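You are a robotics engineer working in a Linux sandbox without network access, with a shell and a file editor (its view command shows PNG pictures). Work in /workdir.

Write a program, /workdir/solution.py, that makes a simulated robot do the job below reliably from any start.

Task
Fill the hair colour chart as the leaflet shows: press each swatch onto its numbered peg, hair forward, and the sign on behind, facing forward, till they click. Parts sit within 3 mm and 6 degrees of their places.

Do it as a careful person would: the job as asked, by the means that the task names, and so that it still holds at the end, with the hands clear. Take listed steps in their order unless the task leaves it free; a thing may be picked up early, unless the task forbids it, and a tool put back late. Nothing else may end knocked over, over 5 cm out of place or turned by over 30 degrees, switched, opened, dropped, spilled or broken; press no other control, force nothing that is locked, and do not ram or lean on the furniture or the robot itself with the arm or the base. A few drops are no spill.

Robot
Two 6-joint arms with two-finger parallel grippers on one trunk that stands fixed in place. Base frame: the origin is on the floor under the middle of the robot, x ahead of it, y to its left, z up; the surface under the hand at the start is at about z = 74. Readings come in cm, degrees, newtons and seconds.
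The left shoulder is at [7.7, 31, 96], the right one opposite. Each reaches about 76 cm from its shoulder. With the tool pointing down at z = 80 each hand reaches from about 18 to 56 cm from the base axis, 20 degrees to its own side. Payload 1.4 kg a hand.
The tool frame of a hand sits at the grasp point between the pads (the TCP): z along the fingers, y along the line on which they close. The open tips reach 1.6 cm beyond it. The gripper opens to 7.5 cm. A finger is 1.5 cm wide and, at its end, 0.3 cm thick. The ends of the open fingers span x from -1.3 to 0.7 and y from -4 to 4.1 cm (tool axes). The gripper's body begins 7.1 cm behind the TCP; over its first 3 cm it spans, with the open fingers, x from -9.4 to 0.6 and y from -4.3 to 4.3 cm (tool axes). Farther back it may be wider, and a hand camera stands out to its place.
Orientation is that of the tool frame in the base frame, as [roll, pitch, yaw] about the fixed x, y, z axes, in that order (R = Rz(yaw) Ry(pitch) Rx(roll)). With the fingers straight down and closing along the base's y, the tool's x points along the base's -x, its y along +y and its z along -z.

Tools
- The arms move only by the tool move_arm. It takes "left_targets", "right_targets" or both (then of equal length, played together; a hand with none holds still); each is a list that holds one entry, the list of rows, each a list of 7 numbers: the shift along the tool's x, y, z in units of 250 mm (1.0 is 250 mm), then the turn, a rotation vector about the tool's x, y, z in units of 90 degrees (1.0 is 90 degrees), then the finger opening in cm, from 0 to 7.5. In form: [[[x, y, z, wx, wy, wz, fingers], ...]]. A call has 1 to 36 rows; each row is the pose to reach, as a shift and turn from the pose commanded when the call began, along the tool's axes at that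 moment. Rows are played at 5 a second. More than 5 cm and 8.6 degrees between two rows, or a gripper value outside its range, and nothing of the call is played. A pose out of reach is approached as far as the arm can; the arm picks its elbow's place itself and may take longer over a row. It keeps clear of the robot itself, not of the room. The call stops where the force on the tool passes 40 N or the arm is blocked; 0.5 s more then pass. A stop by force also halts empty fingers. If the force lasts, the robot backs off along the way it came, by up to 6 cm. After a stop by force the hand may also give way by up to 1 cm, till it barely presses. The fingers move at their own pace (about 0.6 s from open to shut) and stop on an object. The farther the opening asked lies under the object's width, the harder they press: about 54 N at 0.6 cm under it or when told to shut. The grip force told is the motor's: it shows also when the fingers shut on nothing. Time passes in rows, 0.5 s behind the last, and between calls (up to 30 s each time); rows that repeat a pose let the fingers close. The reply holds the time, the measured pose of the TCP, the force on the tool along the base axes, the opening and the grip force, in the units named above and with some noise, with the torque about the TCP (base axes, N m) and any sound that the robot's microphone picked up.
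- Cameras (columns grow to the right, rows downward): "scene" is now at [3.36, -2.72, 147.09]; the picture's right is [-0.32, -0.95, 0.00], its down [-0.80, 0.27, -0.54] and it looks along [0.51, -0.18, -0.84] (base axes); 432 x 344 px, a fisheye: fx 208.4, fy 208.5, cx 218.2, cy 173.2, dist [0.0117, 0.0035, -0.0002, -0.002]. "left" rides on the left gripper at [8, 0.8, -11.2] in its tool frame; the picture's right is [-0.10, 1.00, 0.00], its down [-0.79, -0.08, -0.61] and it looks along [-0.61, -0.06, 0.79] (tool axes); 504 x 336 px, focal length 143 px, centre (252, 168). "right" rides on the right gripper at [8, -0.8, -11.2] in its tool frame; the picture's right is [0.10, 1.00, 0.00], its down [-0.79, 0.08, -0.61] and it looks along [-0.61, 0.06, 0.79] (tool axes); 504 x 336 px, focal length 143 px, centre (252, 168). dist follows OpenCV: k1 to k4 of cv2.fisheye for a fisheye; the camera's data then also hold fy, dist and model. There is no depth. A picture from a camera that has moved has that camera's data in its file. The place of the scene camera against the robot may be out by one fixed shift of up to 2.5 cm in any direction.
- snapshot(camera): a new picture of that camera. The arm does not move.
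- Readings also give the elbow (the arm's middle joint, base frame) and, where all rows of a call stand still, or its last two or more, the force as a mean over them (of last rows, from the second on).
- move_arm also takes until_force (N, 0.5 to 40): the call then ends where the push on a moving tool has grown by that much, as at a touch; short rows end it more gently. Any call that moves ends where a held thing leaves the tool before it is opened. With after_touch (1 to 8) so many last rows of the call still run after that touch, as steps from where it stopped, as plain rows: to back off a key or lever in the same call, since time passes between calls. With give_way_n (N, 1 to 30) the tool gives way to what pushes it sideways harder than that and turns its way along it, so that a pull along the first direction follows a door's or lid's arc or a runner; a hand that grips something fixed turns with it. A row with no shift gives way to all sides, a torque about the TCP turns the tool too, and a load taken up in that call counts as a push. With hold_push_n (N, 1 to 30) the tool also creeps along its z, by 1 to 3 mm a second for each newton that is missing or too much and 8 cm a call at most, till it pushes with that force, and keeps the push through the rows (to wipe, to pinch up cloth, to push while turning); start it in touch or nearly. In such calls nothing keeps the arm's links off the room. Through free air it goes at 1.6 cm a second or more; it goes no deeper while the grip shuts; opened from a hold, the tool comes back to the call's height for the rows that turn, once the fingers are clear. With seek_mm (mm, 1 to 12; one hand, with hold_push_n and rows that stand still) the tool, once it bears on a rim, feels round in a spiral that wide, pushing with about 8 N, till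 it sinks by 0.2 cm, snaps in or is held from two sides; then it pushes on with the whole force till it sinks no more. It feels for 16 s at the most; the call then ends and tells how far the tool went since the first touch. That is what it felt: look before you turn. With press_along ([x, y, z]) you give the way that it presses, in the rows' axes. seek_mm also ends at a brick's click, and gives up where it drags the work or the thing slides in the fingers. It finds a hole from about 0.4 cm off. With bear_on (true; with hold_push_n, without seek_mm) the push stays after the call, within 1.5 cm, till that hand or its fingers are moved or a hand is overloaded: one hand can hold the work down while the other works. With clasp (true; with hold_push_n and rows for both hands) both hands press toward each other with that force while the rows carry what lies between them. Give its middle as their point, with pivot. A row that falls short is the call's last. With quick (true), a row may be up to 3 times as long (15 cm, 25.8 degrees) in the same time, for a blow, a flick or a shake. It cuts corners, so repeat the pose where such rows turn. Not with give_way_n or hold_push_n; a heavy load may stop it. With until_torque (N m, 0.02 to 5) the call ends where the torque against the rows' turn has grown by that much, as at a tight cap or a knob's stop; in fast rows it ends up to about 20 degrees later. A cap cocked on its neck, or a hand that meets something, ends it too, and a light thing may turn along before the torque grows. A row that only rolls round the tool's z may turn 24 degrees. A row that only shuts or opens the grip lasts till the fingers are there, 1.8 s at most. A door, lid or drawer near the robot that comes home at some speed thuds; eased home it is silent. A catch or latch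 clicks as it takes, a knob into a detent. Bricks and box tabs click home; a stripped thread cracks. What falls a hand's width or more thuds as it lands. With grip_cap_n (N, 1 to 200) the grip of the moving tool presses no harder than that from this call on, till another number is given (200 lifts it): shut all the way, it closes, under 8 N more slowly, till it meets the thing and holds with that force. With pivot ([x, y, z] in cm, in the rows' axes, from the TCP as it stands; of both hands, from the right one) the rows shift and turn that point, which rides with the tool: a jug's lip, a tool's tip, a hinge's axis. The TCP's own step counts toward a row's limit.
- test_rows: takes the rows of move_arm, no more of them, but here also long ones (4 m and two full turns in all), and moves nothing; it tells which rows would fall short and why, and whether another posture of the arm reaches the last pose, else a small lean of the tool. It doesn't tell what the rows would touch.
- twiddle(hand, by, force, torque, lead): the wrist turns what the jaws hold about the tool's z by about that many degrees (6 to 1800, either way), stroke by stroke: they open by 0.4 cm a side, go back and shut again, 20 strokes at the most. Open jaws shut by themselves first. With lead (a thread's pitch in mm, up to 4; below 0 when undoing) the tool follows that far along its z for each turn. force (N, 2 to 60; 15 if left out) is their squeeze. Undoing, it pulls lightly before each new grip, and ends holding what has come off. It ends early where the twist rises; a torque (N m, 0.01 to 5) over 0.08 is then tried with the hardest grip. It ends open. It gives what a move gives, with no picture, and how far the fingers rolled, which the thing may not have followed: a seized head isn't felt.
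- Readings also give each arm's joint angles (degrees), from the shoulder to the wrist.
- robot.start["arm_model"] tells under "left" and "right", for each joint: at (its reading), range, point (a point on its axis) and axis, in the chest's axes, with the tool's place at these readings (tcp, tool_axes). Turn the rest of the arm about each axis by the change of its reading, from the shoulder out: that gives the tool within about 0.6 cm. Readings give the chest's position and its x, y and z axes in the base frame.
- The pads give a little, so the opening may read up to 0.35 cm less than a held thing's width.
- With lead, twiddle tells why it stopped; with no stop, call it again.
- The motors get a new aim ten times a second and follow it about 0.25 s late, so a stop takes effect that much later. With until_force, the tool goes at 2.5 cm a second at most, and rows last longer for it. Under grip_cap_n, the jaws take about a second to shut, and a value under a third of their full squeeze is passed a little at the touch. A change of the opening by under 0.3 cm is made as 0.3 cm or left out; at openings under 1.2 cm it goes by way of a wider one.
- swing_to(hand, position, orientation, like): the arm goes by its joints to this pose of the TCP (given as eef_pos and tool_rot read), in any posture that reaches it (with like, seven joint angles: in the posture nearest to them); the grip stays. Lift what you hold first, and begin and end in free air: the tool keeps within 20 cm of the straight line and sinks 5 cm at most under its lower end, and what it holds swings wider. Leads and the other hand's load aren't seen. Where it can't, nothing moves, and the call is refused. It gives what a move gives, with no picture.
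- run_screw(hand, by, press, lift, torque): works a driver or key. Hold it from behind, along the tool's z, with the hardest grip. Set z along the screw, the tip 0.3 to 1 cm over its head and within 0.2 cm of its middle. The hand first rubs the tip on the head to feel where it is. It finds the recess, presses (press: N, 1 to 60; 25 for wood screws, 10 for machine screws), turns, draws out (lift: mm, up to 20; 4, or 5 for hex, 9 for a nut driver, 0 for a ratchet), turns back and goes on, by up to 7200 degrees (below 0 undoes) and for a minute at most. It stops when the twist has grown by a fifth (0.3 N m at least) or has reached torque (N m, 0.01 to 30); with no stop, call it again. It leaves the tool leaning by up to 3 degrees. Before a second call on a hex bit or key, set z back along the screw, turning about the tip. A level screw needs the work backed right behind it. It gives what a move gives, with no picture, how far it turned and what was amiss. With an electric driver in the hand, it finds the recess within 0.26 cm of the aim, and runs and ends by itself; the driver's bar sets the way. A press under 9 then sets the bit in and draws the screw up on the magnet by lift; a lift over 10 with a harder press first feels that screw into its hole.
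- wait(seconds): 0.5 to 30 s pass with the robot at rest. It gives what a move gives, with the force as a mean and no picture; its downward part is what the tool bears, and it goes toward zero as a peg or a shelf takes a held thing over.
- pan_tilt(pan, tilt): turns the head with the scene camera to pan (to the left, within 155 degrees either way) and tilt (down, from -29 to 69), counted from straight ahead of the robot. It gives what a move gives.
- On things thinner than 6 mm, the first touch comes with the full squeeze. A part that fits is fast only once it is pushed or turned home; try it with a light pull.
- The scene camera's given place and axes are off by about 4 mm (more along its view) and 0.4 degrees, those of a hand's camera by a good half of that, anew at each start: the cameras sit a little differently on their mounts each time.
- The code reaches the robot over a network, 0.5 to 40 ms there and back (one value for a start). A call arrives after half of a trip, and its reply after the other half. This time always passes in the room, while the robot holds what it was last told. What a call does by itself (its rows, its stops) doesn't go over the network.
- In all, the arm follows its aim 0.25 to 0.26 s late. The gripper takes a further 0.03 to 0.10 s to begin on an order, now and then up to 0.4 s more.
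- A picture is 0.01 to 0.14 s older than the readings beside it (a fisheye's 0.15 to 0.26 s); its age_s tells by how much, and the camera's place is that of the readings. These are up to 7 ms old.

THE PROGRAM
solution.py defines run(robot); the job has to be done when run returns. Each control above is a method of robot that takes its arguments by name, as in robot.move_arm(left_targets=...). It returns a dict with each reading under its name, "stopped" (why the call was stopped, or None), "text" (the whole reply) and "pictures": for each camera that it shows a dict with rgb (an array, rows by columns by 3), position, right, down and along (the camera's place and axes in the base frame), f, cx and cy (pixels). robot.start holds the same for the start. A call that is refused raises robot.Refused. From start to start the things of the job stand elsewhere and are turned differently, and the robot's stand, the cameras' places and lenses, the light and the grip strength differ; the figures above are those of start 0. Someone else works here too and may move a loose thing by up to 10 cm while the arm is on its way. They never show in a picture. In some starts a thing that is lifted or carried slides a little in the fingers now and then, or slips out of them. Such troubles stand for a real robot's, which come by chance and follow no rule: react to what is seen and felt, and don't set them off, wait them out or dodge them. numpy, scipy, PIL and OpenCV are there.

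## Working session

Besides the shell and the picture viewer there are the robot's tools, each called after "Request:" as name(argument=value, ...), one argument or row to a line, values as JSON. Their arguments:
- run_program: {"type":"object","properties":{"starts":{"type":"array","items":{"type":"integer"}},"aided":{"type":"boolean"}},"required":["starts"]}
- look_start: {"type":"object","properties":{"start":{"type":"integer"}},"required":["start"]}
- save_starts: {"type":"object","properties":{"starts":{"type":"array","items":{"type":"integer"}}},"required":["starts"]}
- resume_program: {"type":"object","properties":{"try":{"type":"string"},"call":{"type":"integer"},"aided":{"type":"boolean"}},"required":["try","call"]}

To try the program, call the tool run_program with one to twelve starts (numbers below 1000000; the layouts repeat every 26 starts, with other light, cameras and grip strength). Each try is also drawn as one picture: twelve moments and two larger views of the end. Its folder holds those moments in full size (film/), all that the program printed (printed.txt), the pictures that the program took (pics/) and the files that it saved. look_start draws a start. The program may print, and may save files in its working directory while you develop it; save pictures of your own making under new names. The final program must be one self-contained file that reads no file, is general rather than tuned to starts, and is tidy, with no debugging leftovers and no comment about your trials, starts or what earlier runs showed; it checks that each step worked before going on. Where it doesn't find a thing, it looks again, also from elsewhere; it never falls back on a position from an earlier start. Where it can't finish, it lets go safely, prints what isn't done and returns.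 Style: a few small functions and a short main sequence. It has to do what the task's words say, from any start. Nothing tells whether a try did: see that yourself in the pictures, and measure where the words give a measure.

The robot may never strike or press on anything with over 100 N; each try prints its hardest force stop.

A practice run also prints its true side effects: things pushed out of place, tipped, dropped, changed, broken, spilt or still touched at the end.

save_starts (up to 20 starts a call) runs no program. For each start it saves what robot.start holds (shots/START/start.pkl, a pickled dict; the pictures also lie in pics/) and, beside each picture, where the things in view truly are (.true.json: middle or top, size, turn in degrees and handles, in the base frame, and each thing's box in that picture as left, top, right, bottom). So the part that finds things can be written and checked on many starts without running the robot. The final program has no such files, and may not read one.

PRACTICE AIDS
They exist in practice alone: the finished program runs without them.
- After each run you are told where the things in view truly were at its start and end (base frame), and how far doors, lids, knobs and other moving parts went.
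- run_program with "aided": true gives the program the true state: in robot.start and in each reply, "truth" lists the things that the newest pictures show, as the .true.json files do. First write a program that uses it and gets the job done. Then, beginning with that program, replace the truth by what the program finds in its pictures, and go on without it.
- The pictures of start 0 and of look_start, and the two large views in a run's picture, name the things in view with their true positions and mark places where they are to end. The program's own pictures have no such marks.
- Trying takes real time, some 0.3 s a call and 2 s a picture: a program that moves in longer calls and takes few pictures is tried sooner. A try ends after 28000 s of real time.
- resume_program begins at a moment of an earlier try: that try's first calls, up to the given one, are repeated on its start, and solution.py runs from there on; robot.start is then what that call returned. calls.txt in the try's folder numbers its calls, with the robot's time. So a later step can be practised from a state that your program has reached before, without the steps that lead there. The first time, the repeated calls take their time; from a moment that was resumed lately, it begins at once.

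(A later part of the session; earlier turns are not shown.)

View /tmp/a.png

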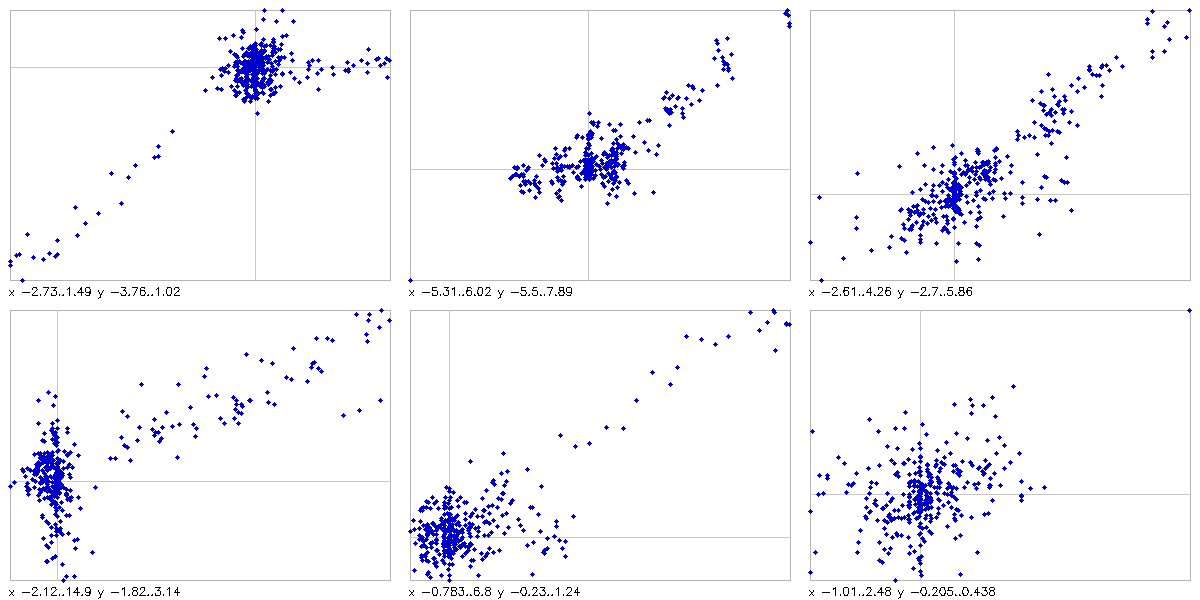

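```bash
cd /workdir; ls dev; wc -l dev/p*.py; cat dev/mk.sh
```

```text
G.json
base.py
clipfit.py
ex1.py
ex2.py
ex3.py
ex4.py
ex5.py
ex6.py
exc.py
fingfit.py
fitall.py
hook.py
kfit.py
kin.py
lay.py
lg.py
mk.sh
mont.py
p1_geometry.py
p2_vision.py
p3_arm.py
p4_survey.py
p5_table.py
p6_plan.py
p7_skills.py
p8_main.py
plot.py
reach.py
reach2.py
rect.py
stiff.py
t1.py
t_col.py
t_plan.py
t_sv.py
t_sw.py
views.pkl
vis0.py
vis1.py
vw.py
  167 dev/p1_geometry.py
  185 dev/p2_vision.py
  155 dev/p3_arm.py
  111 dev/p4_survey.py
  111 dev/p5_table.py
  135 dev/p6_plan.py
  293 dev/p7_skills.py
   95 dev/p8_main.py
   18 dev/plot.py
 1270 total
#!/bin/bash
cd /workdir/dev; cat "$@" > ../solution.py
```

```bash
cd /workdir/dev; cat p1_*.py p2_*.py
```

```text
"""Fill the hair colour chart: twelve swatches and the sign are pressed onto their pegs.

The head camera maps the table. Each arm calibrates itself on the board, and its hand camera
guides every grasp and insertion. Units are cm and degrees; poses are 4 x 4 matrices.
"""
import contextlib
import copy
import itertools
from collections import namedtuple

import cv2
import numpy as np
from scipy.optimize import least_squares, linear_sum_assignment
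from scipy.spatial.transform import Rotation

# ---------------------------------------------------------------- the things of the job

TABLE_Z = 74.0
BOARD_SIZE = (31.0, 23.0, 1.4)      # frame: middle of the top, x to the right, y to the back
BOARD_Z = TABLE_Z + BOARD_SIZE[2]
PEG_SIZE = (1.36, 0.58, 0.64)
PEG_TOP = 0.8                       # a part that misses its peg rests at this height
CLIP_SIZE = (2.6, 1.8, 1.8)         # frame: middle of the underside, hair along -y
HAIR_END = -6.5
SIGN_FOOT = (17.0, 2.2, 1.8)        # frame: middle of the underside, lettering towards -y
SIGN_PANEL = (16.6, 0.6, 5.0)
SIGN_HEIGHT = SIGN_FOOT[2] + SIGN_PANEL[2]

# In the leaflet's order: the back row from the left, then the front row.
SWATCHES = ("black", "chestnut", "copper", "golden", "platinum", "slate grey",
            "cherry red", "rose pink", "violet", "ink blue", "teal", "moss green")
HAIR_SWEEP = dict(zip(SWATCHES, (0.15, -0.06, 0.06, -0.11, 0.1, -0.33, 0.05, 0.03, -0.09, -0.14, 0.03, -0.1)))   # x per length
SIGN = "sign"
PLACES = {name: ((i % 6 - 2.5) * 4.9, 5.8 if i < 6 else -3.6, 0.0) for i, name in enumerate(SWATCHES)}
PLACES[SIGN] = (0.0, 9.9, 0.0)
SIGN_PEGS = ((-5.0, 9.9, 0.0), (5.0, 9.9, 0.0))
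DOT_OFFSET, DOT_RADIUS = -5.0, 0.9


class Setback(Exception):
    """A step did not work; the caller looks again and retries."""


# ---------------------------------------------------------------- poses

def pose(turn=(0, 0, 0), shift=(0, 0, 0)):
    """Pose(s) from rotation vector(s) and shift(s)."""
    turn, shift = np.broadcast_arrays(np.asarray(turn, float), np.asarray(shift, float))
    T = np.zeros(turn.shape[:-1] + (4, 4))
    T[..., :3, :3] = Rotation.from_rotvec(np.radians(turn.reshape(-1, 3))).as_matrix().reshape(T[..., :3, :3].shape)
    T[..., :3, 3], T[..., 3, 3] = shift, 1
    return T


def at(x=0.0, y=0.0, z=0.0, yaw=0.0):
    x, y, z, yaw = np.broadcast_arrays(x, y, z, yaw)
    return pose(np.stack([0 * yaw, 0 * yaw, yaw], -1), np.stack([x, y, z], -1))


def from_vector(v):
    return pose(v[..., :3], v[..., 3:])


def to_vector(T):
    return np.r_[np.degrees(Rotation.from_matrix(T[:3, :3]).as_rotvec()), T[:3, 3]]


def inv(T):
    return np.linalg.inv(T)


def carry(T, points):
    """Points mapped by a pose, or by each of a stack of poses."""
    moved = np.asarray(points, float) @ np.swapaxes(T[..., :3, :3], -1, -2)
    return moved + (T[..., None, :3, 3] if T.ndim > 2 else T[:3, 3])


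def yaw_of(T):
    return np.degrees(np.arctan2(T[1, 0], T[0, 0]))


def levelled(T, z):
    return at(T[0, 3], T[1, 3], z, yaw_of(T))


def around(T, shift, turn, steps):
    """Poses on a grid round T, shifted and turned on the table."""
    moves = grid(span(shift, shift / steps), span(shift, shift / steps), span(turn, turn / steps))
    return at(*(T[:3, 3] + moves * (1, 1, 0)).T, moves[:, 2]) @ at(*-T[:3, 3]) @ T


def gap(A, B):
    """Distance and angle between two poses."""
    v = to_vector(inv(A) @ B)
    return np.linalg.norm(v[3:]), np.linalg.norm(v[:3])


def grid(*axes):
    return np.array(list(itertools.product(*axes)), float)


def span(half, step):
    return np.arange(-round(half / step), round(half / step) + 1) * step


# ---------------------------------------------------------------- the arm's kinematics

SIDES = {"left": 1, "right": -1}
JOINT_AXES = (2, 1, 1, 1, 0, 2)
LINKS = np.array([[2, 0, 0], [0, 0, 26.4], [-6, 0, 24.5], [0, 0, 7.4], [0, 0, 0], [4.39, 0, 16.62]])
LINK_LOADS = ((1, 1.5, (0, 0, 13)), (2, 1.0, (-4, 0, 12)), (3, 0.9, (0, 0, 7)), (5, 0.75, (1.5, 0, 6)))
JOINT_LOW = np.array([-100, -25, 27, -84, -80, -113])
JOINT_HIGH = np.array([100, 105, 160, 85, 80, 113])


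def link_frames(q):
    """Frames of the six links and of the tool, seen from the arm's base."""
    frames, T = [], np.eye(4)
    for angle, axis, link in zip(q, JOINT_AXES, LINKS):
        T = T @ pose(np.eye(3)[axis] * angle)
        frames.append(T)
        T = T @ pose(shift=link)
    return frames + [T]


def forward(q):
    return link_frames(q)[-1]


def inverse(T):
    """Joint angles for tool pose(s) seen from the arm's base; out of reach, the elbow passes its limit."""
    R = T[..., :3, :3]
    wrist = T[..., :3, 3] - R @ LINKS[5]
    swing = np.arctan2(wrist[..., 1], wrist[..., 0])
    c, s = np.cos(swing)[..., None], np.sin(swing)[..., None]
    out, side, up = c * R[..., 0, :] + s * R[..., 1, :], c * R[..., 1, :] - s * R[..., 0, :], R[..., 2, :]
    pitch = np.arctan2(out[..., 2], up[..., 2]) % (2 * np.pi)
    r = np.hypot(wrist[..., 0], wrist[..., 1]) - LINKS[0, 0] - LINKS[3, 2] * np.sin(pitch)
    h = wrist[..., 2] - LINKS[3, 2] * np.cos(pitch)
    a, b = np.linalg.norm(LINKS[1:3], axis=1)
    crook = np.arctan2(-LINKS[2, 0], LINKS[2, 2])
    elbow = crook + np.arccos(np.clip((r * r + h * h - a * a - b * b) / (2 * a * b), -1, 1))
    bend = np.maximum(elbow, np.radians(JOINT_LOW[2] - 1)) - crook
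    shoulder = np.arctan2(r, h) - np.arctan2(b * np.sin(bend), a + b * np.cos(bend))
    lean, roll = np.arcsin(np.clip(-side[..., 2], -1, 1)), np.arctan2(side[..., 0], side[..., 1])
    return np.degrees(np.stack([swing, shoulder, elbow, pitch - shoulder - bend - crook, lean, roll], -1))


def joint_margin(q):
    return np.minimum(q - JOINT_LOW, JOINT_HIGH - q).min(-1)


def jacobian(q):
    """Tool shift per degree of each joint."""
    frames = link_frames(q)
    return np.radians([np.cross(T[:3, axis], frames[-1][:3, 3] - T[:3, 3])
                       for T, axis in zip(frames, JOINT_AXES)]).T


def weight_torques(q):
    """Torques (N m) that the arm's own weight puts on its joints."""
    frames = link_frames(q)
    weights = [(link, carry(frames[link], point), mass) for link, mass, point in LINK_LOADS]
    return np.array([sum(mass * np.cross(point - T[:3, 3], [0, 0, -0.098]) @ T[:3, axis]
                         for link, point, mass in weights if link >= joint)
                     for joint, (T, axis) in enumerate(zip(frames, JOINT_AXES))])


# ---------------------------------------------------------------- fitting edge models to hand camera pictures
# An edge sample is a row: point (3), direction (3), polarity. Outlines run anticlockwise as the
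# camera sees them; polarity is 1 where the outside is brighter, -1 where darker, 0 where unknown.

Fit = namedtuple("Fit", "pose share count")


def line(a, b, count, polarity):
    a, b = np.asarray(a, float), np.asarray(b, float)
    points = a + (np.arange(count)[:, None] + 0.5) / count * (b - a)
    return np.c_[points, np.tile((b - a) / np.linalg.norm(b - a), (count, 1)), np.full(count, polarity)]


def box_edges(foot, size, eye, polarity, pitch=0.3, inset=0.2, face=None):
    """Silhouette of a box standing on `foot`, or the outline of its one face (axis, sign)."""
    half, unit = np.array(size) / 2, np.eye(3)
    centre = foot + unit[2] * half[2]
    faces = [(axis, sign) for axis in range(3) for sign in (-1, 1)]
    seen = [face] if face else [(a, s) for a, s in faces if s * (eye[a] - centre[a]) > half[a]]
    edges = []
    for (a, s), (b, t) in itertools.product(seen, faces):
        if a != b and (b, t) not in seen:
            middle = centre + unit[a] * s * half[a] + unit[b] * t * half[b]
            length = max(half[3 - a - b] - inset, 0.05)
            along = np.cross(unit[a] * s, unit[b] * t) * length
            edges.append(line(middle - along, middle + along, int(np.ceil(2 * length / pitch)), polarity))
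    return np.vstack(edges)


def board_edges(eye, filled=()):
    """The board's white top, and the fields, dots and pegs that no part covers."""
    edges = [box_edges((0, 0, 0), (30.85, 22.9, 0), eye, -1, 0.8, 0.5, (2, 1))]
    if SIGN not in filled:
        edges += [box_edges(peg, PEG_SIZE, eye, 1) for peg in SIGN_PEGS]
    c, s = np.cos(np.arange(12) * np.pi / 6), np.sin(np.arange(12) * np.pi / 6)
    for name in SWATCHES:
        x, y, _ = PLACES[name]
        if name not in filled:
            edges.append(box_edges((x, y, 0), PEG_SIZE, eye, 1))
            edges.append(box_edges((x, y - 2.8, 0), (4.05, 8.45, 0), eye, 1, 1.5, 0.6, (2, 1)))
            if name != "platinum":
                edges.append(np.c_[x + DOT_RADIUS * c, y + DOT_OFFSET + DOT_RADIUS * s, 0 * c, -s, c, 0 * c, 1 + 0 * c])
    return np.vstack(edges)


def part_edges(name, eye, held=False):
    """A part's clear edges; between the fingers a clip's white top lies in deep shadow."""
    if name != SIGN:
        return box_edges((0, 0, 0), CLIP_SIZE, eye, 1 if held else -1, 0.25, 0.2, (2, 1))
    panel = (0, 0, SIGN_FOOT[2]), SIGN_PANEL, eye
    foot = box_edges((0, 0, 0), SIGN_FOOT, eye, 1, 0.4)
    sight = foot[:, :3] - eye
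    crossing = eye + sight * (-eye[1] / sight[:, 1:2])
    behind_panel = (foot[:, 1] * eye[1] < 0) & (np.abs(crossing[:, 0]) < SIGN_PANEL[0] / 2) & (crossing[:, 2] < SIGN_HEIGHT + 0.5)
    top = box_edges(*panel, -1, 0.5, 0.2, (2, 1))
    return np.vstack([foot[~behind_panel], top] + ([box_edges(*panel, 1, 0.5, 0.3, (1, -1))] if eye[1] < -3 else []))


def finger_edges(opening):
    edges = []
    for side in (1, -1):
        for ends in (((-0.98, 0, 1.0), (-2.77, 0, -1.5)), ((0.6, 0.55, -0.2), (0.6, 0.3, 1.2)),
                     ((0.6, 1.7, -3.5), (0.6, 0.85, -1.5))):
            a, b = (np.add(ends, (0, opening / 2, 0)) * (1, side, 1))[::side]
            edges.append(line(a, b, 10, 1))
    return np.vstack(edges)


def corners(foot, size):
    return foot + grid((-0.5, 0.5), (-0.5, 0.5), (0, 1)) * size


def gripper_hulls(opening):
    """Convex pieces of the gripper as its camera sees them, in the tool frame."""
    finger = np.array([(0.6, 0, 1.7), (0.6, 0.3, 1.7), (-0.6, 0, 1.7), (-4.3, 0, -3.5), (0.6, 0, -6),
                       (0.6, 2.9, -5.8), (0.6, 2.4, -4.6), (-4.3, 2.9, -7)]) + (0, opening / 2, 0)
    return [finger, finger * (1, -1, 1), corners((-4.4, 0, -14), (10, 9.5, 8.4))]


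def part_hulls(name, T):
    if name == SIGN:
        hulls = [corners((0, 0, 0), SIGN_FOOT), corners((0, 0, SIGN_FOOT[2]), SIGN_PANEL)]
    else:
        hulls = [corners((0, 0, 0), CLIP_SIZE), hair_hull(name)]
    return [carry(T, hull) for hull in hulls]


def hair_hull(name):
    return np.array([(side * half + HAIR_SWEEP[name] * (-y - 0.9), y, z) for side in (-1, 1) for half, y, top in
                     ((0.8, -0.9, 1.3), (1.3, -3.0, 1.6), (1.3, -4.8, 1.5), (0.7, HAIR_END, 1.0)) for z in (0.2, top)])


def sample(image, pixels):
    flat = pixels.reshape(-1, pixels.shape[-2], 2).astype(np.float32)
    values = cv2.remap(image, flat[..., 0], flat[..., 1], cv2.INTER_LINEAR, borderMode=cv2.BORDER_REPLICATE)
    return values.reshape(pixels.shape[:-1] + image.shape[2:])


class View:
    """A pinhole picture, with the camera's pose and a mask of what is in the way."""

    def __init__(self, picture, camera):
        self.camera, self.f = camera, picture["f"]
        self.centre = np.array([picture["cx"], picture["cy"]]) - 0.5
        self.rgb = cv2.GaussianBlur(np.asarray(picture["rgb"], np.float32), (0, 0), 0.6)
        self.grey = self.rgb @ np.float32([0.5, 0.35, 0.15])
        self.hidden = np.zeros(self.grey.shape, np.uint8)

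    def project(self, T, points):
        p = carry(inv(self.camera) @ T, points)
        return p[..., :2] / np.maximum(p[..., 2:], 0.5) * self.f + self.centre

    def eye(self, T):
        return (inv(T) @ self.camera)[:3, 3]

    def covered(self, hulls, rim=1):
        """Mask of what these convex hulls (world points) cover."""
        mask = np.zeros_like(self.hidden)
        for hull in hulls:
            if carry(inv(self.camera), hull)[:, 2].max() > 1:
                outline = cv2.convexHull(np.round(self.project(np.eye(4), hull)).astype(np.int32))
                cv2.fillConvexPoly(mask, outline, 1)
                cv2.polylines(mask, [outline], True, 1, rim)
        return mask

    def without(self, hulls):
        """A copy in which these hulls are masked too."""
        view = copy.copy(self)
        view.hidden = self.hidden | self.covered(hulls, 3)
        return view

    def shows(self, pixels):
        size = np.array(self.grey.shape[::-1])
        index = np.clip(np.round(pixels), 0, size - 1).astype(int)
        return ((pixels > 4) & (pixels < size - 5)).all(-1) & (self.hidden[index[..., 1], index[..., 0]] == 0)

    def outline(self, T, edges):
        """Pixels and outward normals of edge samples."""
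        pixels = self.project(T, edges[:, :3])
        along = self.project(T, edges[:, :3] + 0.01 * edges[:, 3:6]) - pixels
        return pixels, along[..., ::-1] * (-1, 1) / (np.linalg.norm(along, axis=-1, keepdims=True) + 1e-9)

    def find_edges(self, pixels, normals, polarity, reach):
        """Offset along each normal to the clearest edge within reach, and its contrast."""
        offsets = np.arange(-reach - 1, reach + 1.01, 0.5)
        rays = pixels[:, None] + offsets[:, None] * normals[:, None]
        profile = np.mean([sample(self.grey, rays + k * (normals[:, None, ::-1] * (1, -1))) for k in (-0.7, 0, 0.7)], 0)
        slope = profile[:, 2:] - profile[:, :-2]
        slope = np.where(polarity[:, None] == 0, np.abs(slope), slope * polarity[:, None])
        a, b, c, offsets = slope[:, :-2], slope[:, 1:-1], slope[:, 2:], offsets[2:-2]
        peaks = b * (b >= a) * (b >= c)
        best = np.arange(len(b)), np.argmax(peaks * np.exp(-0.5 * (offsets / reach) ** 2), 1)
        vertex = (a - c)[best] / np.minimum((a - 2 * b + c)[best], -1e-6) / 4
        return offsets[best[1]] + np.clip(vertex, -0.5, 0.5), peaks[best]

    def edge_scores(self, poses, edges, blur):
        """How well the edges lie on the picture's contrasts, for each pose."""
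        grey = cv2.GaussianBlur(np.log(self.grey + 15), (0, 0), blur)
        slopes = np.dstack(np.gradient(grey)[::-1]) * blur
        scores = []
        for chunk in np.array_split(poses, 1 + len(poses) * len(edges) // 200000):
            pixels, normals = self.outline(chunk, edges)
            slope = (sample(slopes, pixels) * normals).sum(-1) * edges[:, 6]
            scores.append((np.clip(slope, -0.06, 0.06) * self.shows(pixels)).mean(-1))
        return np.concatenate(scores)

    def fit(self, expected, edges, spread, start=None, reaches=(3, 2, 1.5, 1.5)):
        """The pose that lays the edges on the picture; `spread` is how far it may be from `expected`."""
        v = np.zeros(6) if start is None else to_vector(inv(expected) @ start)
        prior = np.diag(1 / np.square(spread))
        for reach in reaches:
            pixels, normals = self.outline(expected @ from_vector(v), edges)
            offset, contrast = self.find_edges(pixels, normals, edges[:, 6], reach)
            shown, found = self.shows(pixels), pixels + offset[:, None] * normals
            trust = shown * np.clip((contrast - 1.5) / 5, 0, 1)
            for _ in range(3):
                trials = expected @ from_vector(v + np.vstack([np.zeros(6), 1e-3 * np.eye(6)]))
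                misses = ((self.project(trials, edges[:, :3]) - found) * normals).sum(-1)
                J, miss = (misses[1:] - misses[0]) / 1e-3, misses[0]
                weight = trust / (1 + (3 * miss / reach) ** 2) / 0.4 ** 2
                v = v - np.linalg.solve((J * weight) @ J.T + prior, (J * weight) @ miss + prior @ v)
        count = int(((trust > 0.2) & (np.abs(miss) < 0.8)).sum())
        return Fit(expected @ from_vector(v), count / max(shown.sum(), 1), count)
```

```bash
cd /workdir/dev; cat p3_*.py p4_*.py
```

```text
# ---------------------------------------------------------------- one arm

STIFFNESS = np.array([1.2, 1.2, 1.2, 0.17, 0.17, 0.17])        # N m per degree
FRICTION = np.array([0.23, 0.8, 0.58, 0.44, 0.46, 0.4])         # degrees by which a joint trails its aim
MOUNT_SPREAD = (0.15, 0.15, 0.15, 0.2, 0.2, 0.3)
# Calibration: base pose (6), joint zeros (6), sag of three joints per N m, play of the base joint.
ERROR_SPREAD = np.array([0.15, 0.15, 0.05, 2.5, 2.5, 0.4, 1, 0.7, 0.7, 3, 3, 3, 0.06, 0.06, 0.15, 0.1])
ERROR_MEAN = np.array([0] * 12 + [0.07, 0.05, 0.05, 0.22])


def yielding(q):
    """Degrees by which each joint's aim must lead it, per newton that the tool is to exert."""
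    return np.degrees(jacobian(q).T) / 100 / STIFFNESS[:, None]


def camera_pose(picture):
    axes = np.array([picture["right"], picture["down"], picture["along"]], float).T
    return pose(np.degrees(Rotation.from_matrix(axes).as_rotvec()), picture["position"])


class Arm:
    """Moves by joint angles, making up for the joints' friction and for what the readings miss."""

    def __init__(self, robot, side):
        self.robot, self.side = robot, side
        self.home = at(6, 30 * SIDES[side], 96)
        self.error = ERROR_MEAN.astype(float)
        self.q, self.lag, self.clicks = None, 0.0, 0
        self.load, self.held, self.parked = None, None, False      # the part held, and its pose in the tool frame
        self.read(robot.start)
        self.aim, self.grip = self.q, self.opening
        self.mount = inv(self.home @ forward(self.q)) @ camera_pose(robot.start["pictures"][side])

    def read(self, reply):
        a, sign = np.array(reply[self.side + "_joint angles"]), SIDES[self.side]
        q = np.array([-sign * a[0], a[1], a[3], a[4], -sign * (a[5] - 90), -sign * a[6]])
        miss = reply[self.side + "_eef_pos"] - (self.home @ forward(q))[:3, 3]
        q = q + np.linalg.pinv(jacobian(q), 0.05) @ miss
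        if self.q is not None:
            self.lag = np.clip(self.lag - (q[0] - self.q[0]) / max(self.error[15], 0.05), -1, 1)
        self.q, self.opening, self.reply = q, reply[self.side + "_width"], reply
        self.clicks += sum(str(reply.get("heard")).count(sound) for sound in ("snap", "click"))

    def flex(self, q, error):
        """True joint angles less the read ones, without the base joint's play."""
        return error[6:12] + np.r_[0, error[12:15] * weight_torques(q)[1:4], 0, 0]

    def true_pose(self, q, lag=0.0, error=None):
        error = self.error if error is None else error
        angles = q + self.flex(q, error) + np.eye(6)[0] * lag * error[15]
        return self.home @ from_vector(error[:6]) @ forward(angles)

    @property
    def tool(self):
        return self.true_pose(self.q, self.lag)

    def joints_for(self, T):
        """Joint readings at which the tool is truly at T (one pose or a stack)."""
        q = inverse(inv(self.home @ from_vector(self.error[:6])) @ T)
        return q - self.flex(q if q.ndim == 1 else np.array([0, 50, 60, 60, 0, 0]), self.error)

    def play(self, aims, grip=None):
        """Send joint aims to the motors, as rows no longer than the robot takes."""
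        self.grip, self.parked = self.grip if grip is None else float(np.clip(grip, 0, 7.5)), False
        path = [self.aim]
        for aim in np.clip(aims, JOINT_LOW - 1, JOINT_HIGH + 1):
            distance, angle = gap(forward(path[-1]), forward(aim))
            count = 1 + int(max(distance / 3.5, angle / 6, np.abs(aim - path[-1]).max() / 6))
            path += list(np.linspace(path[-1], aim, count + 1)[1:])
        for first in range(1, len(path), 36):
            chunk = path[first:first + 36]
            steps = [to_vector(inv(forward(self.aim)) @ forward(aim)) for aim in chunk]
            rows = [[*map(float, v[3:] / 25), *map(float, v[:3] / 90), self.grip] for v in steps]
            self.read(self.robot.move_arm(**{self.side + "_targets": [rows]}))
            self.aim = self.q if self.reply["stopped"] else chunk[-1]
            if self.reply["stopped"]:
                raise Setback(f"the {self.side} arm was stopped: {self.reply['stopped']}")

    def drag(self, step):
        """How far the aim must lead the joints to move them by this step."""
        friction = FRICTION * (1 + 0.06 * np.eye(6)[1] * (weight_torques(self.q)[1] - 10))
        return friction * np.clip(step / 0.08, -1, 1)

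    def glide(self, path, grip=None, hold=1, force=(0, 0, 0)):
        """Move through joint positions, bearing with this force (N) on whatever is in touch."""
        if joint_margin(path[-1]) < -2.5:
            raise Setback(f"the {self.side} arm cannot reach that far")
        lead = yielding(path[-1]) @ force
        aims = [q + lead + self.drag(q - previous) for q, previous in zip(path, [self.q, *path])]
        self.play(aims + aims[-1:] * hold, grip)

    def joints_to(self, T):
        """Like joints_for, but taking up the base joint's play from where it is now."""
        q = self.joints_for(T)
        step = q[0] - (self.q[0] + self.lag * self.error[15])
        q[0] = self.q[0] if abs(step) < 0.05 else q[0] + np.sign(step) * self.error[15]
        return q

    def within_reach(self, T):
        """T, drawn towards the arm's base as far as the elbow needs."""
        inward = (self.home - T)[:2, 3] / np.linalg.norm((self.home - T)[:2, 3])
        poses = at(*np.outer(inward, np.arange(0, 12, 0.2))) @ T
        return poses[np.argmax(self.joints_for(poses)[:, 2] > JOINT_LOW[2])]

    def straight(self, T, grip=None, step=1.5):
        """Move the tool along a straight line."""
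        start = self.tool
        v = to_vector(inv(start) @ T)
        count = 1 + int(max(np.linalg.norm(v[3:]) / step, np.linalg.norm(v[:3]) / (3 * step)))
        self.glide([self.joints_to(start @ from_vector(v * k / count)) for k in range(1, count + 1)], grip, 0)

    def rise(self, height):
        self.straight(self.within_reach(at(z=height) @ self.tool))

    def settle(self, T, tolerance=0.12, tries=6):
        for _ in range(tries):
            distance, angle = gap(self.tool, T)
            if distance < tolerance and angle < 1:
                return
            self.straight(T)

    def set_grip(self, opening):
        self.play([self.q] * 4, opening)

    def rest(self):
        """Tell the robot the present pose outright, so that rows count from a known aim."""
        T = self.home @ forward(self.q)
        angles = Rotation.from_matrix(T[:3, :3]).as_euler("xyz", degrees=True)
        self.aim, self.parked = self.q, True
        self.read(self.robot.swing_to(hand=self.side, position=T[:3, 3].tolist(), orientation=angles.tolist()))

    def look(self, masked=True):
        self.play([self.q])
        view = View(self.robot.snapshot(camera=self.side)["pictures"][self.side], self.tool @ self.mount)
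        return view.without([carry(self.tool, hull) for hull in gripper_hulls(self.opening)] if masked else [])

    def find_fingers(self):
        """Correct the camera's mount by where it sees the fingers."""
        fit = self.look(masked=False).fit(self.tool, finger_edges(self.opening), MOUNT_SPREAD, reaches=(6, 4, 3, 2, 1.5))
        if fit.share > 0.75:
            self.mount = inv(fit.pose) @ self.tool @ self.mount
        return fit.share > 0.75

    def calibrate(self, sightings):
        """Fit the arm's errors to (joints, play, true tool pose) triples; returns each one's misfit."""
        def misfits(error):
            return np.array([to_vector(inv(self.true_pose(q, lag, error)) @ T) for q, lag, T in sightings])

        def residuals(error):
            return np.r_[(misfits(error) / (0.15, 0.15, 0.15, 0.07, 0.07, 0.07)).ravel(), (error - ERROR_MEAN) / ERROR_SPREAD]

        self.error = least_squares(residuals, self.error, loss="soft_l1", f_scale=1.5, max_nfev=20).x
        return np.linalg.norm(misfits(self.error)[:, 3:], axis=1)



# ---------------------------------------------------------------- finding things by their colours

TABLE_COLOUR, WHITE, CLIP_COLOUR = (105, 125, 140), (184, 189, 185), (150, 156, 155)
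SIGN_DARK, SIGN_FACE = (26, 29, 34), (58, 50, 57)
HAIR_COLOURS = dict(zip(SWATCHES, (
    (38, 42, 45), (64, 50, 44), (122, 69, 48), (130, 105, 54), (155, 155, 132), (90, 98, 104),
    (104, 38, 43), (152, 92, 115), (68, 50, 98), (42, 58, 113), (36, 100, 102), (58, 95, 48))))
CELL = 0.25
MAP_POINTS = np.dstack(np.meshgrid(np.arange(95, 15, -CELL), np.arange(62, -62, -CELL), indexing="ij"))


def map_cells(points):
    """Column and row of points on the map of the table."""
    return (MAP_POINTS[0, 0] - points[..., :2])[..., ::-1] / CELL


def shade(rgb):
    """Colour coordinates in which light and shadow count less than hue."""
    return np.log(np.asarray(rgb, np.float32) + 15) @ np.float32([[0.7, -0.4, 0.15], [-0.7, -0.4, 0.15], [0, 0.8, 0.15]])


def unlike(a, b):
    """From 0 for equal shades to 1 for quite different ones."""
    d = np.square(a - b).sum(-1)
    return d / (d + 0.15 ** 2)


def from_above(picture, drop):
    """The head camera's fisheye picture, redrawn as a pinhole view straight down."""
    lens = at(z=-drop) @ camera_pose(picture)
    x, y, z = lens[:3, 3]
    ahead, left = np.moveaxis(MAP_POINTS, -1, 0)
    rays = carry(inv(lens), np.dstack([ahead, left, 0 * left + TABLE_Z]))
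    off_axis = np.linalg.norm(rays[..., :2], axis=-1, keepdims=True)
    angle = np.arctan2(off_axis, rays[..., 2:])
    angle = angle * np.polyval([*picture["dist"][::-1], 1], angle ** 2)
    pixels = rays[..., :2] / off_axis * angle * (picture["f"], picture["fy"]) + (picture["cx"] - 0.5, picture["cy"] - 0.5)
    column, row = map_cells(np.array([x, y])) + 0.5
    redrawn = {"rgb": sample(np.asarray(picture["rgb"], np.float32), pixels), "f": (z - TABLE_Z) / CELL, "cx": column, "cy": row}
    return View(redrawn, at(x, y, z, -90) @ pose((180, 0, 0)))


def even_shades(view):
    """The view's shades with the camera's tint and the fall of light taken out by the table's colour."""
    shades, table = shade(view.rgb), shade(TABLE_COLOUR)
    u, v = np.meshgrid(*(np.linspace(-1, 1, n, dtype=np.float32) for n in view.grey.shape[::-1]))
    terms = np.dstack([u ** 0, u, v, u * u, u * v, v * v])
    some, seen = terms[::6, ::6][view.hidden[::6, ::6] == 0], shades[::6, ::6][view.hidden[::6, ::6] == 0] - table
    trust = np.exp(-np.square(seen / 0.2).sum(-1))
    for stiffness, width in ((1e4, 0.1), (1e4, 0.06), (3, 0.05), (0.3, 0.04), (0.3, 0.04)):
        weighted = some.T * trust
        drift = np.linalg.solve(weighted @ some + np.diag([1e-3] + [stiffness] * 5), weighted @ seen)
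        trust = np.exp(-np.square((seen - some @ drift) / width).sum(-1))
    return shades - terms @ drift.astype(np.float32)


def box_patches(foot, size, colours, pitch):
    """Rows of point (3), normal times area (3) and shade (3); colours go -x, +x, -y, +y, -z, +z."""
    counts = np.maximum(np.round(np.divide(size, pitch)), 1)
    rows = []
    for (axis, sign), colour in zip(itertools.product(range(3), (-1, 1)), colours):
        points = grid(*([sign / 2] if a == axis else (np.arange(n) + 0.5) / n - 0.5 for a, n in enumerate(counts)))
        normal = np.eye(3)[axis] * sign * np.prod(size) / size[axis] / len(points)
        rows += [[*((point + (0, 0, 0.5)) * size + foot), *normal, *shade(colour)] for point in points]
    return np.array(rows)


def patches(name):
    if name == SIGN:
        return np.vstack([box_patches((0, 0, 0), SIGN_FOOT, [SIGN_DARK] * 6, 2),
                          box_patches((0, 0, SIGN_FOOT[2]), SIGN_PANEL, [WHITE, WHITE, SIGN_FACE] + [WHITE] * 3, 2)])
    hair = [[x * width + HAIR_SWEEP[name] * (-y - 0.9), y, 1.1, 0, 0, 0.8, *shade(HAIR_COLOURS[name])] for x in (-1, 1)
            for y, width in ((-1.8, 0.3), (-2.6, 0.45), (-3.4, 0.6), (-4.2, 0.6), (-5, 0.5), (-5.7, 0.3))]
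    return np.vstack([box_patches((0, 0, 0), CLIP_SIZE, [CLIP_COLOUR] * 6, (0.9, 0.9, 1.8)), hair])


class Colours:
    """A view's colours, set against the bare table and board."""

    def __init__(self, view, board):
        self.view, shades = view, even_shades(view)
        on_board = view.covered([carry(board, corners((0, 0, 0), (*BOARD_SIZE[:2], 0)))])[..., None] > 0
        self.oddness = unlike(shades, np.where(on_board, shade(WHITE), shade(TABLE_COLOUR)))
        self.layers = np.dstack([shades, self.oddness])

    def likeness(self, name, poses):
        """How much better the part at each pose explains the picture than its absence does (at best 1)."""
        model, scores = patches(name), []
        for chunk in np.array_split(poses, 1 + len(poses) * len(model) // 200000):
            rays = carry(inv(chunk), [self.view.camera[:3, 3]]) - model[:, :3]
            area = np.maximum((rays * model[:, 3:6]).sum(-1), 0) / np.linalg.norm(rays, axis=-1)
            pixels = self.view.project(chunk, model[:, :3])
            seen = sample(self.layers, pixels)
            gain = (seen[..., 3] - unlike(seen[..., :3], model[:, 6:])) * self.view.shows(pixels)
            scores.append((gain * area).sum(-1) / area.sum(-1))
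        return np.concatenate(scores)

    def refine(self, name, T, searches):
        """The likeliest pose near T and its likeness; each search is a shift, a turn and a number of steps."""
        for search in searches:
            poses = around(T, *search)
            scores = self.likeness(name, poses)
            T = poses[np.argmax(scores)]
        return T, scores.max()

    def hair_name(self, name, T):
        """The swatch whose colour is nearest to that of the hair lying as this one would at T."""
        seen = np.median(sample(self.layers, self.view.project(T, patches(name)[-12:, :3]))[:, :3], axis=0)
        return min(SWATCHES, key=lambda other: unlike(seen, shade(HAIR_COLOURS[other])))
```

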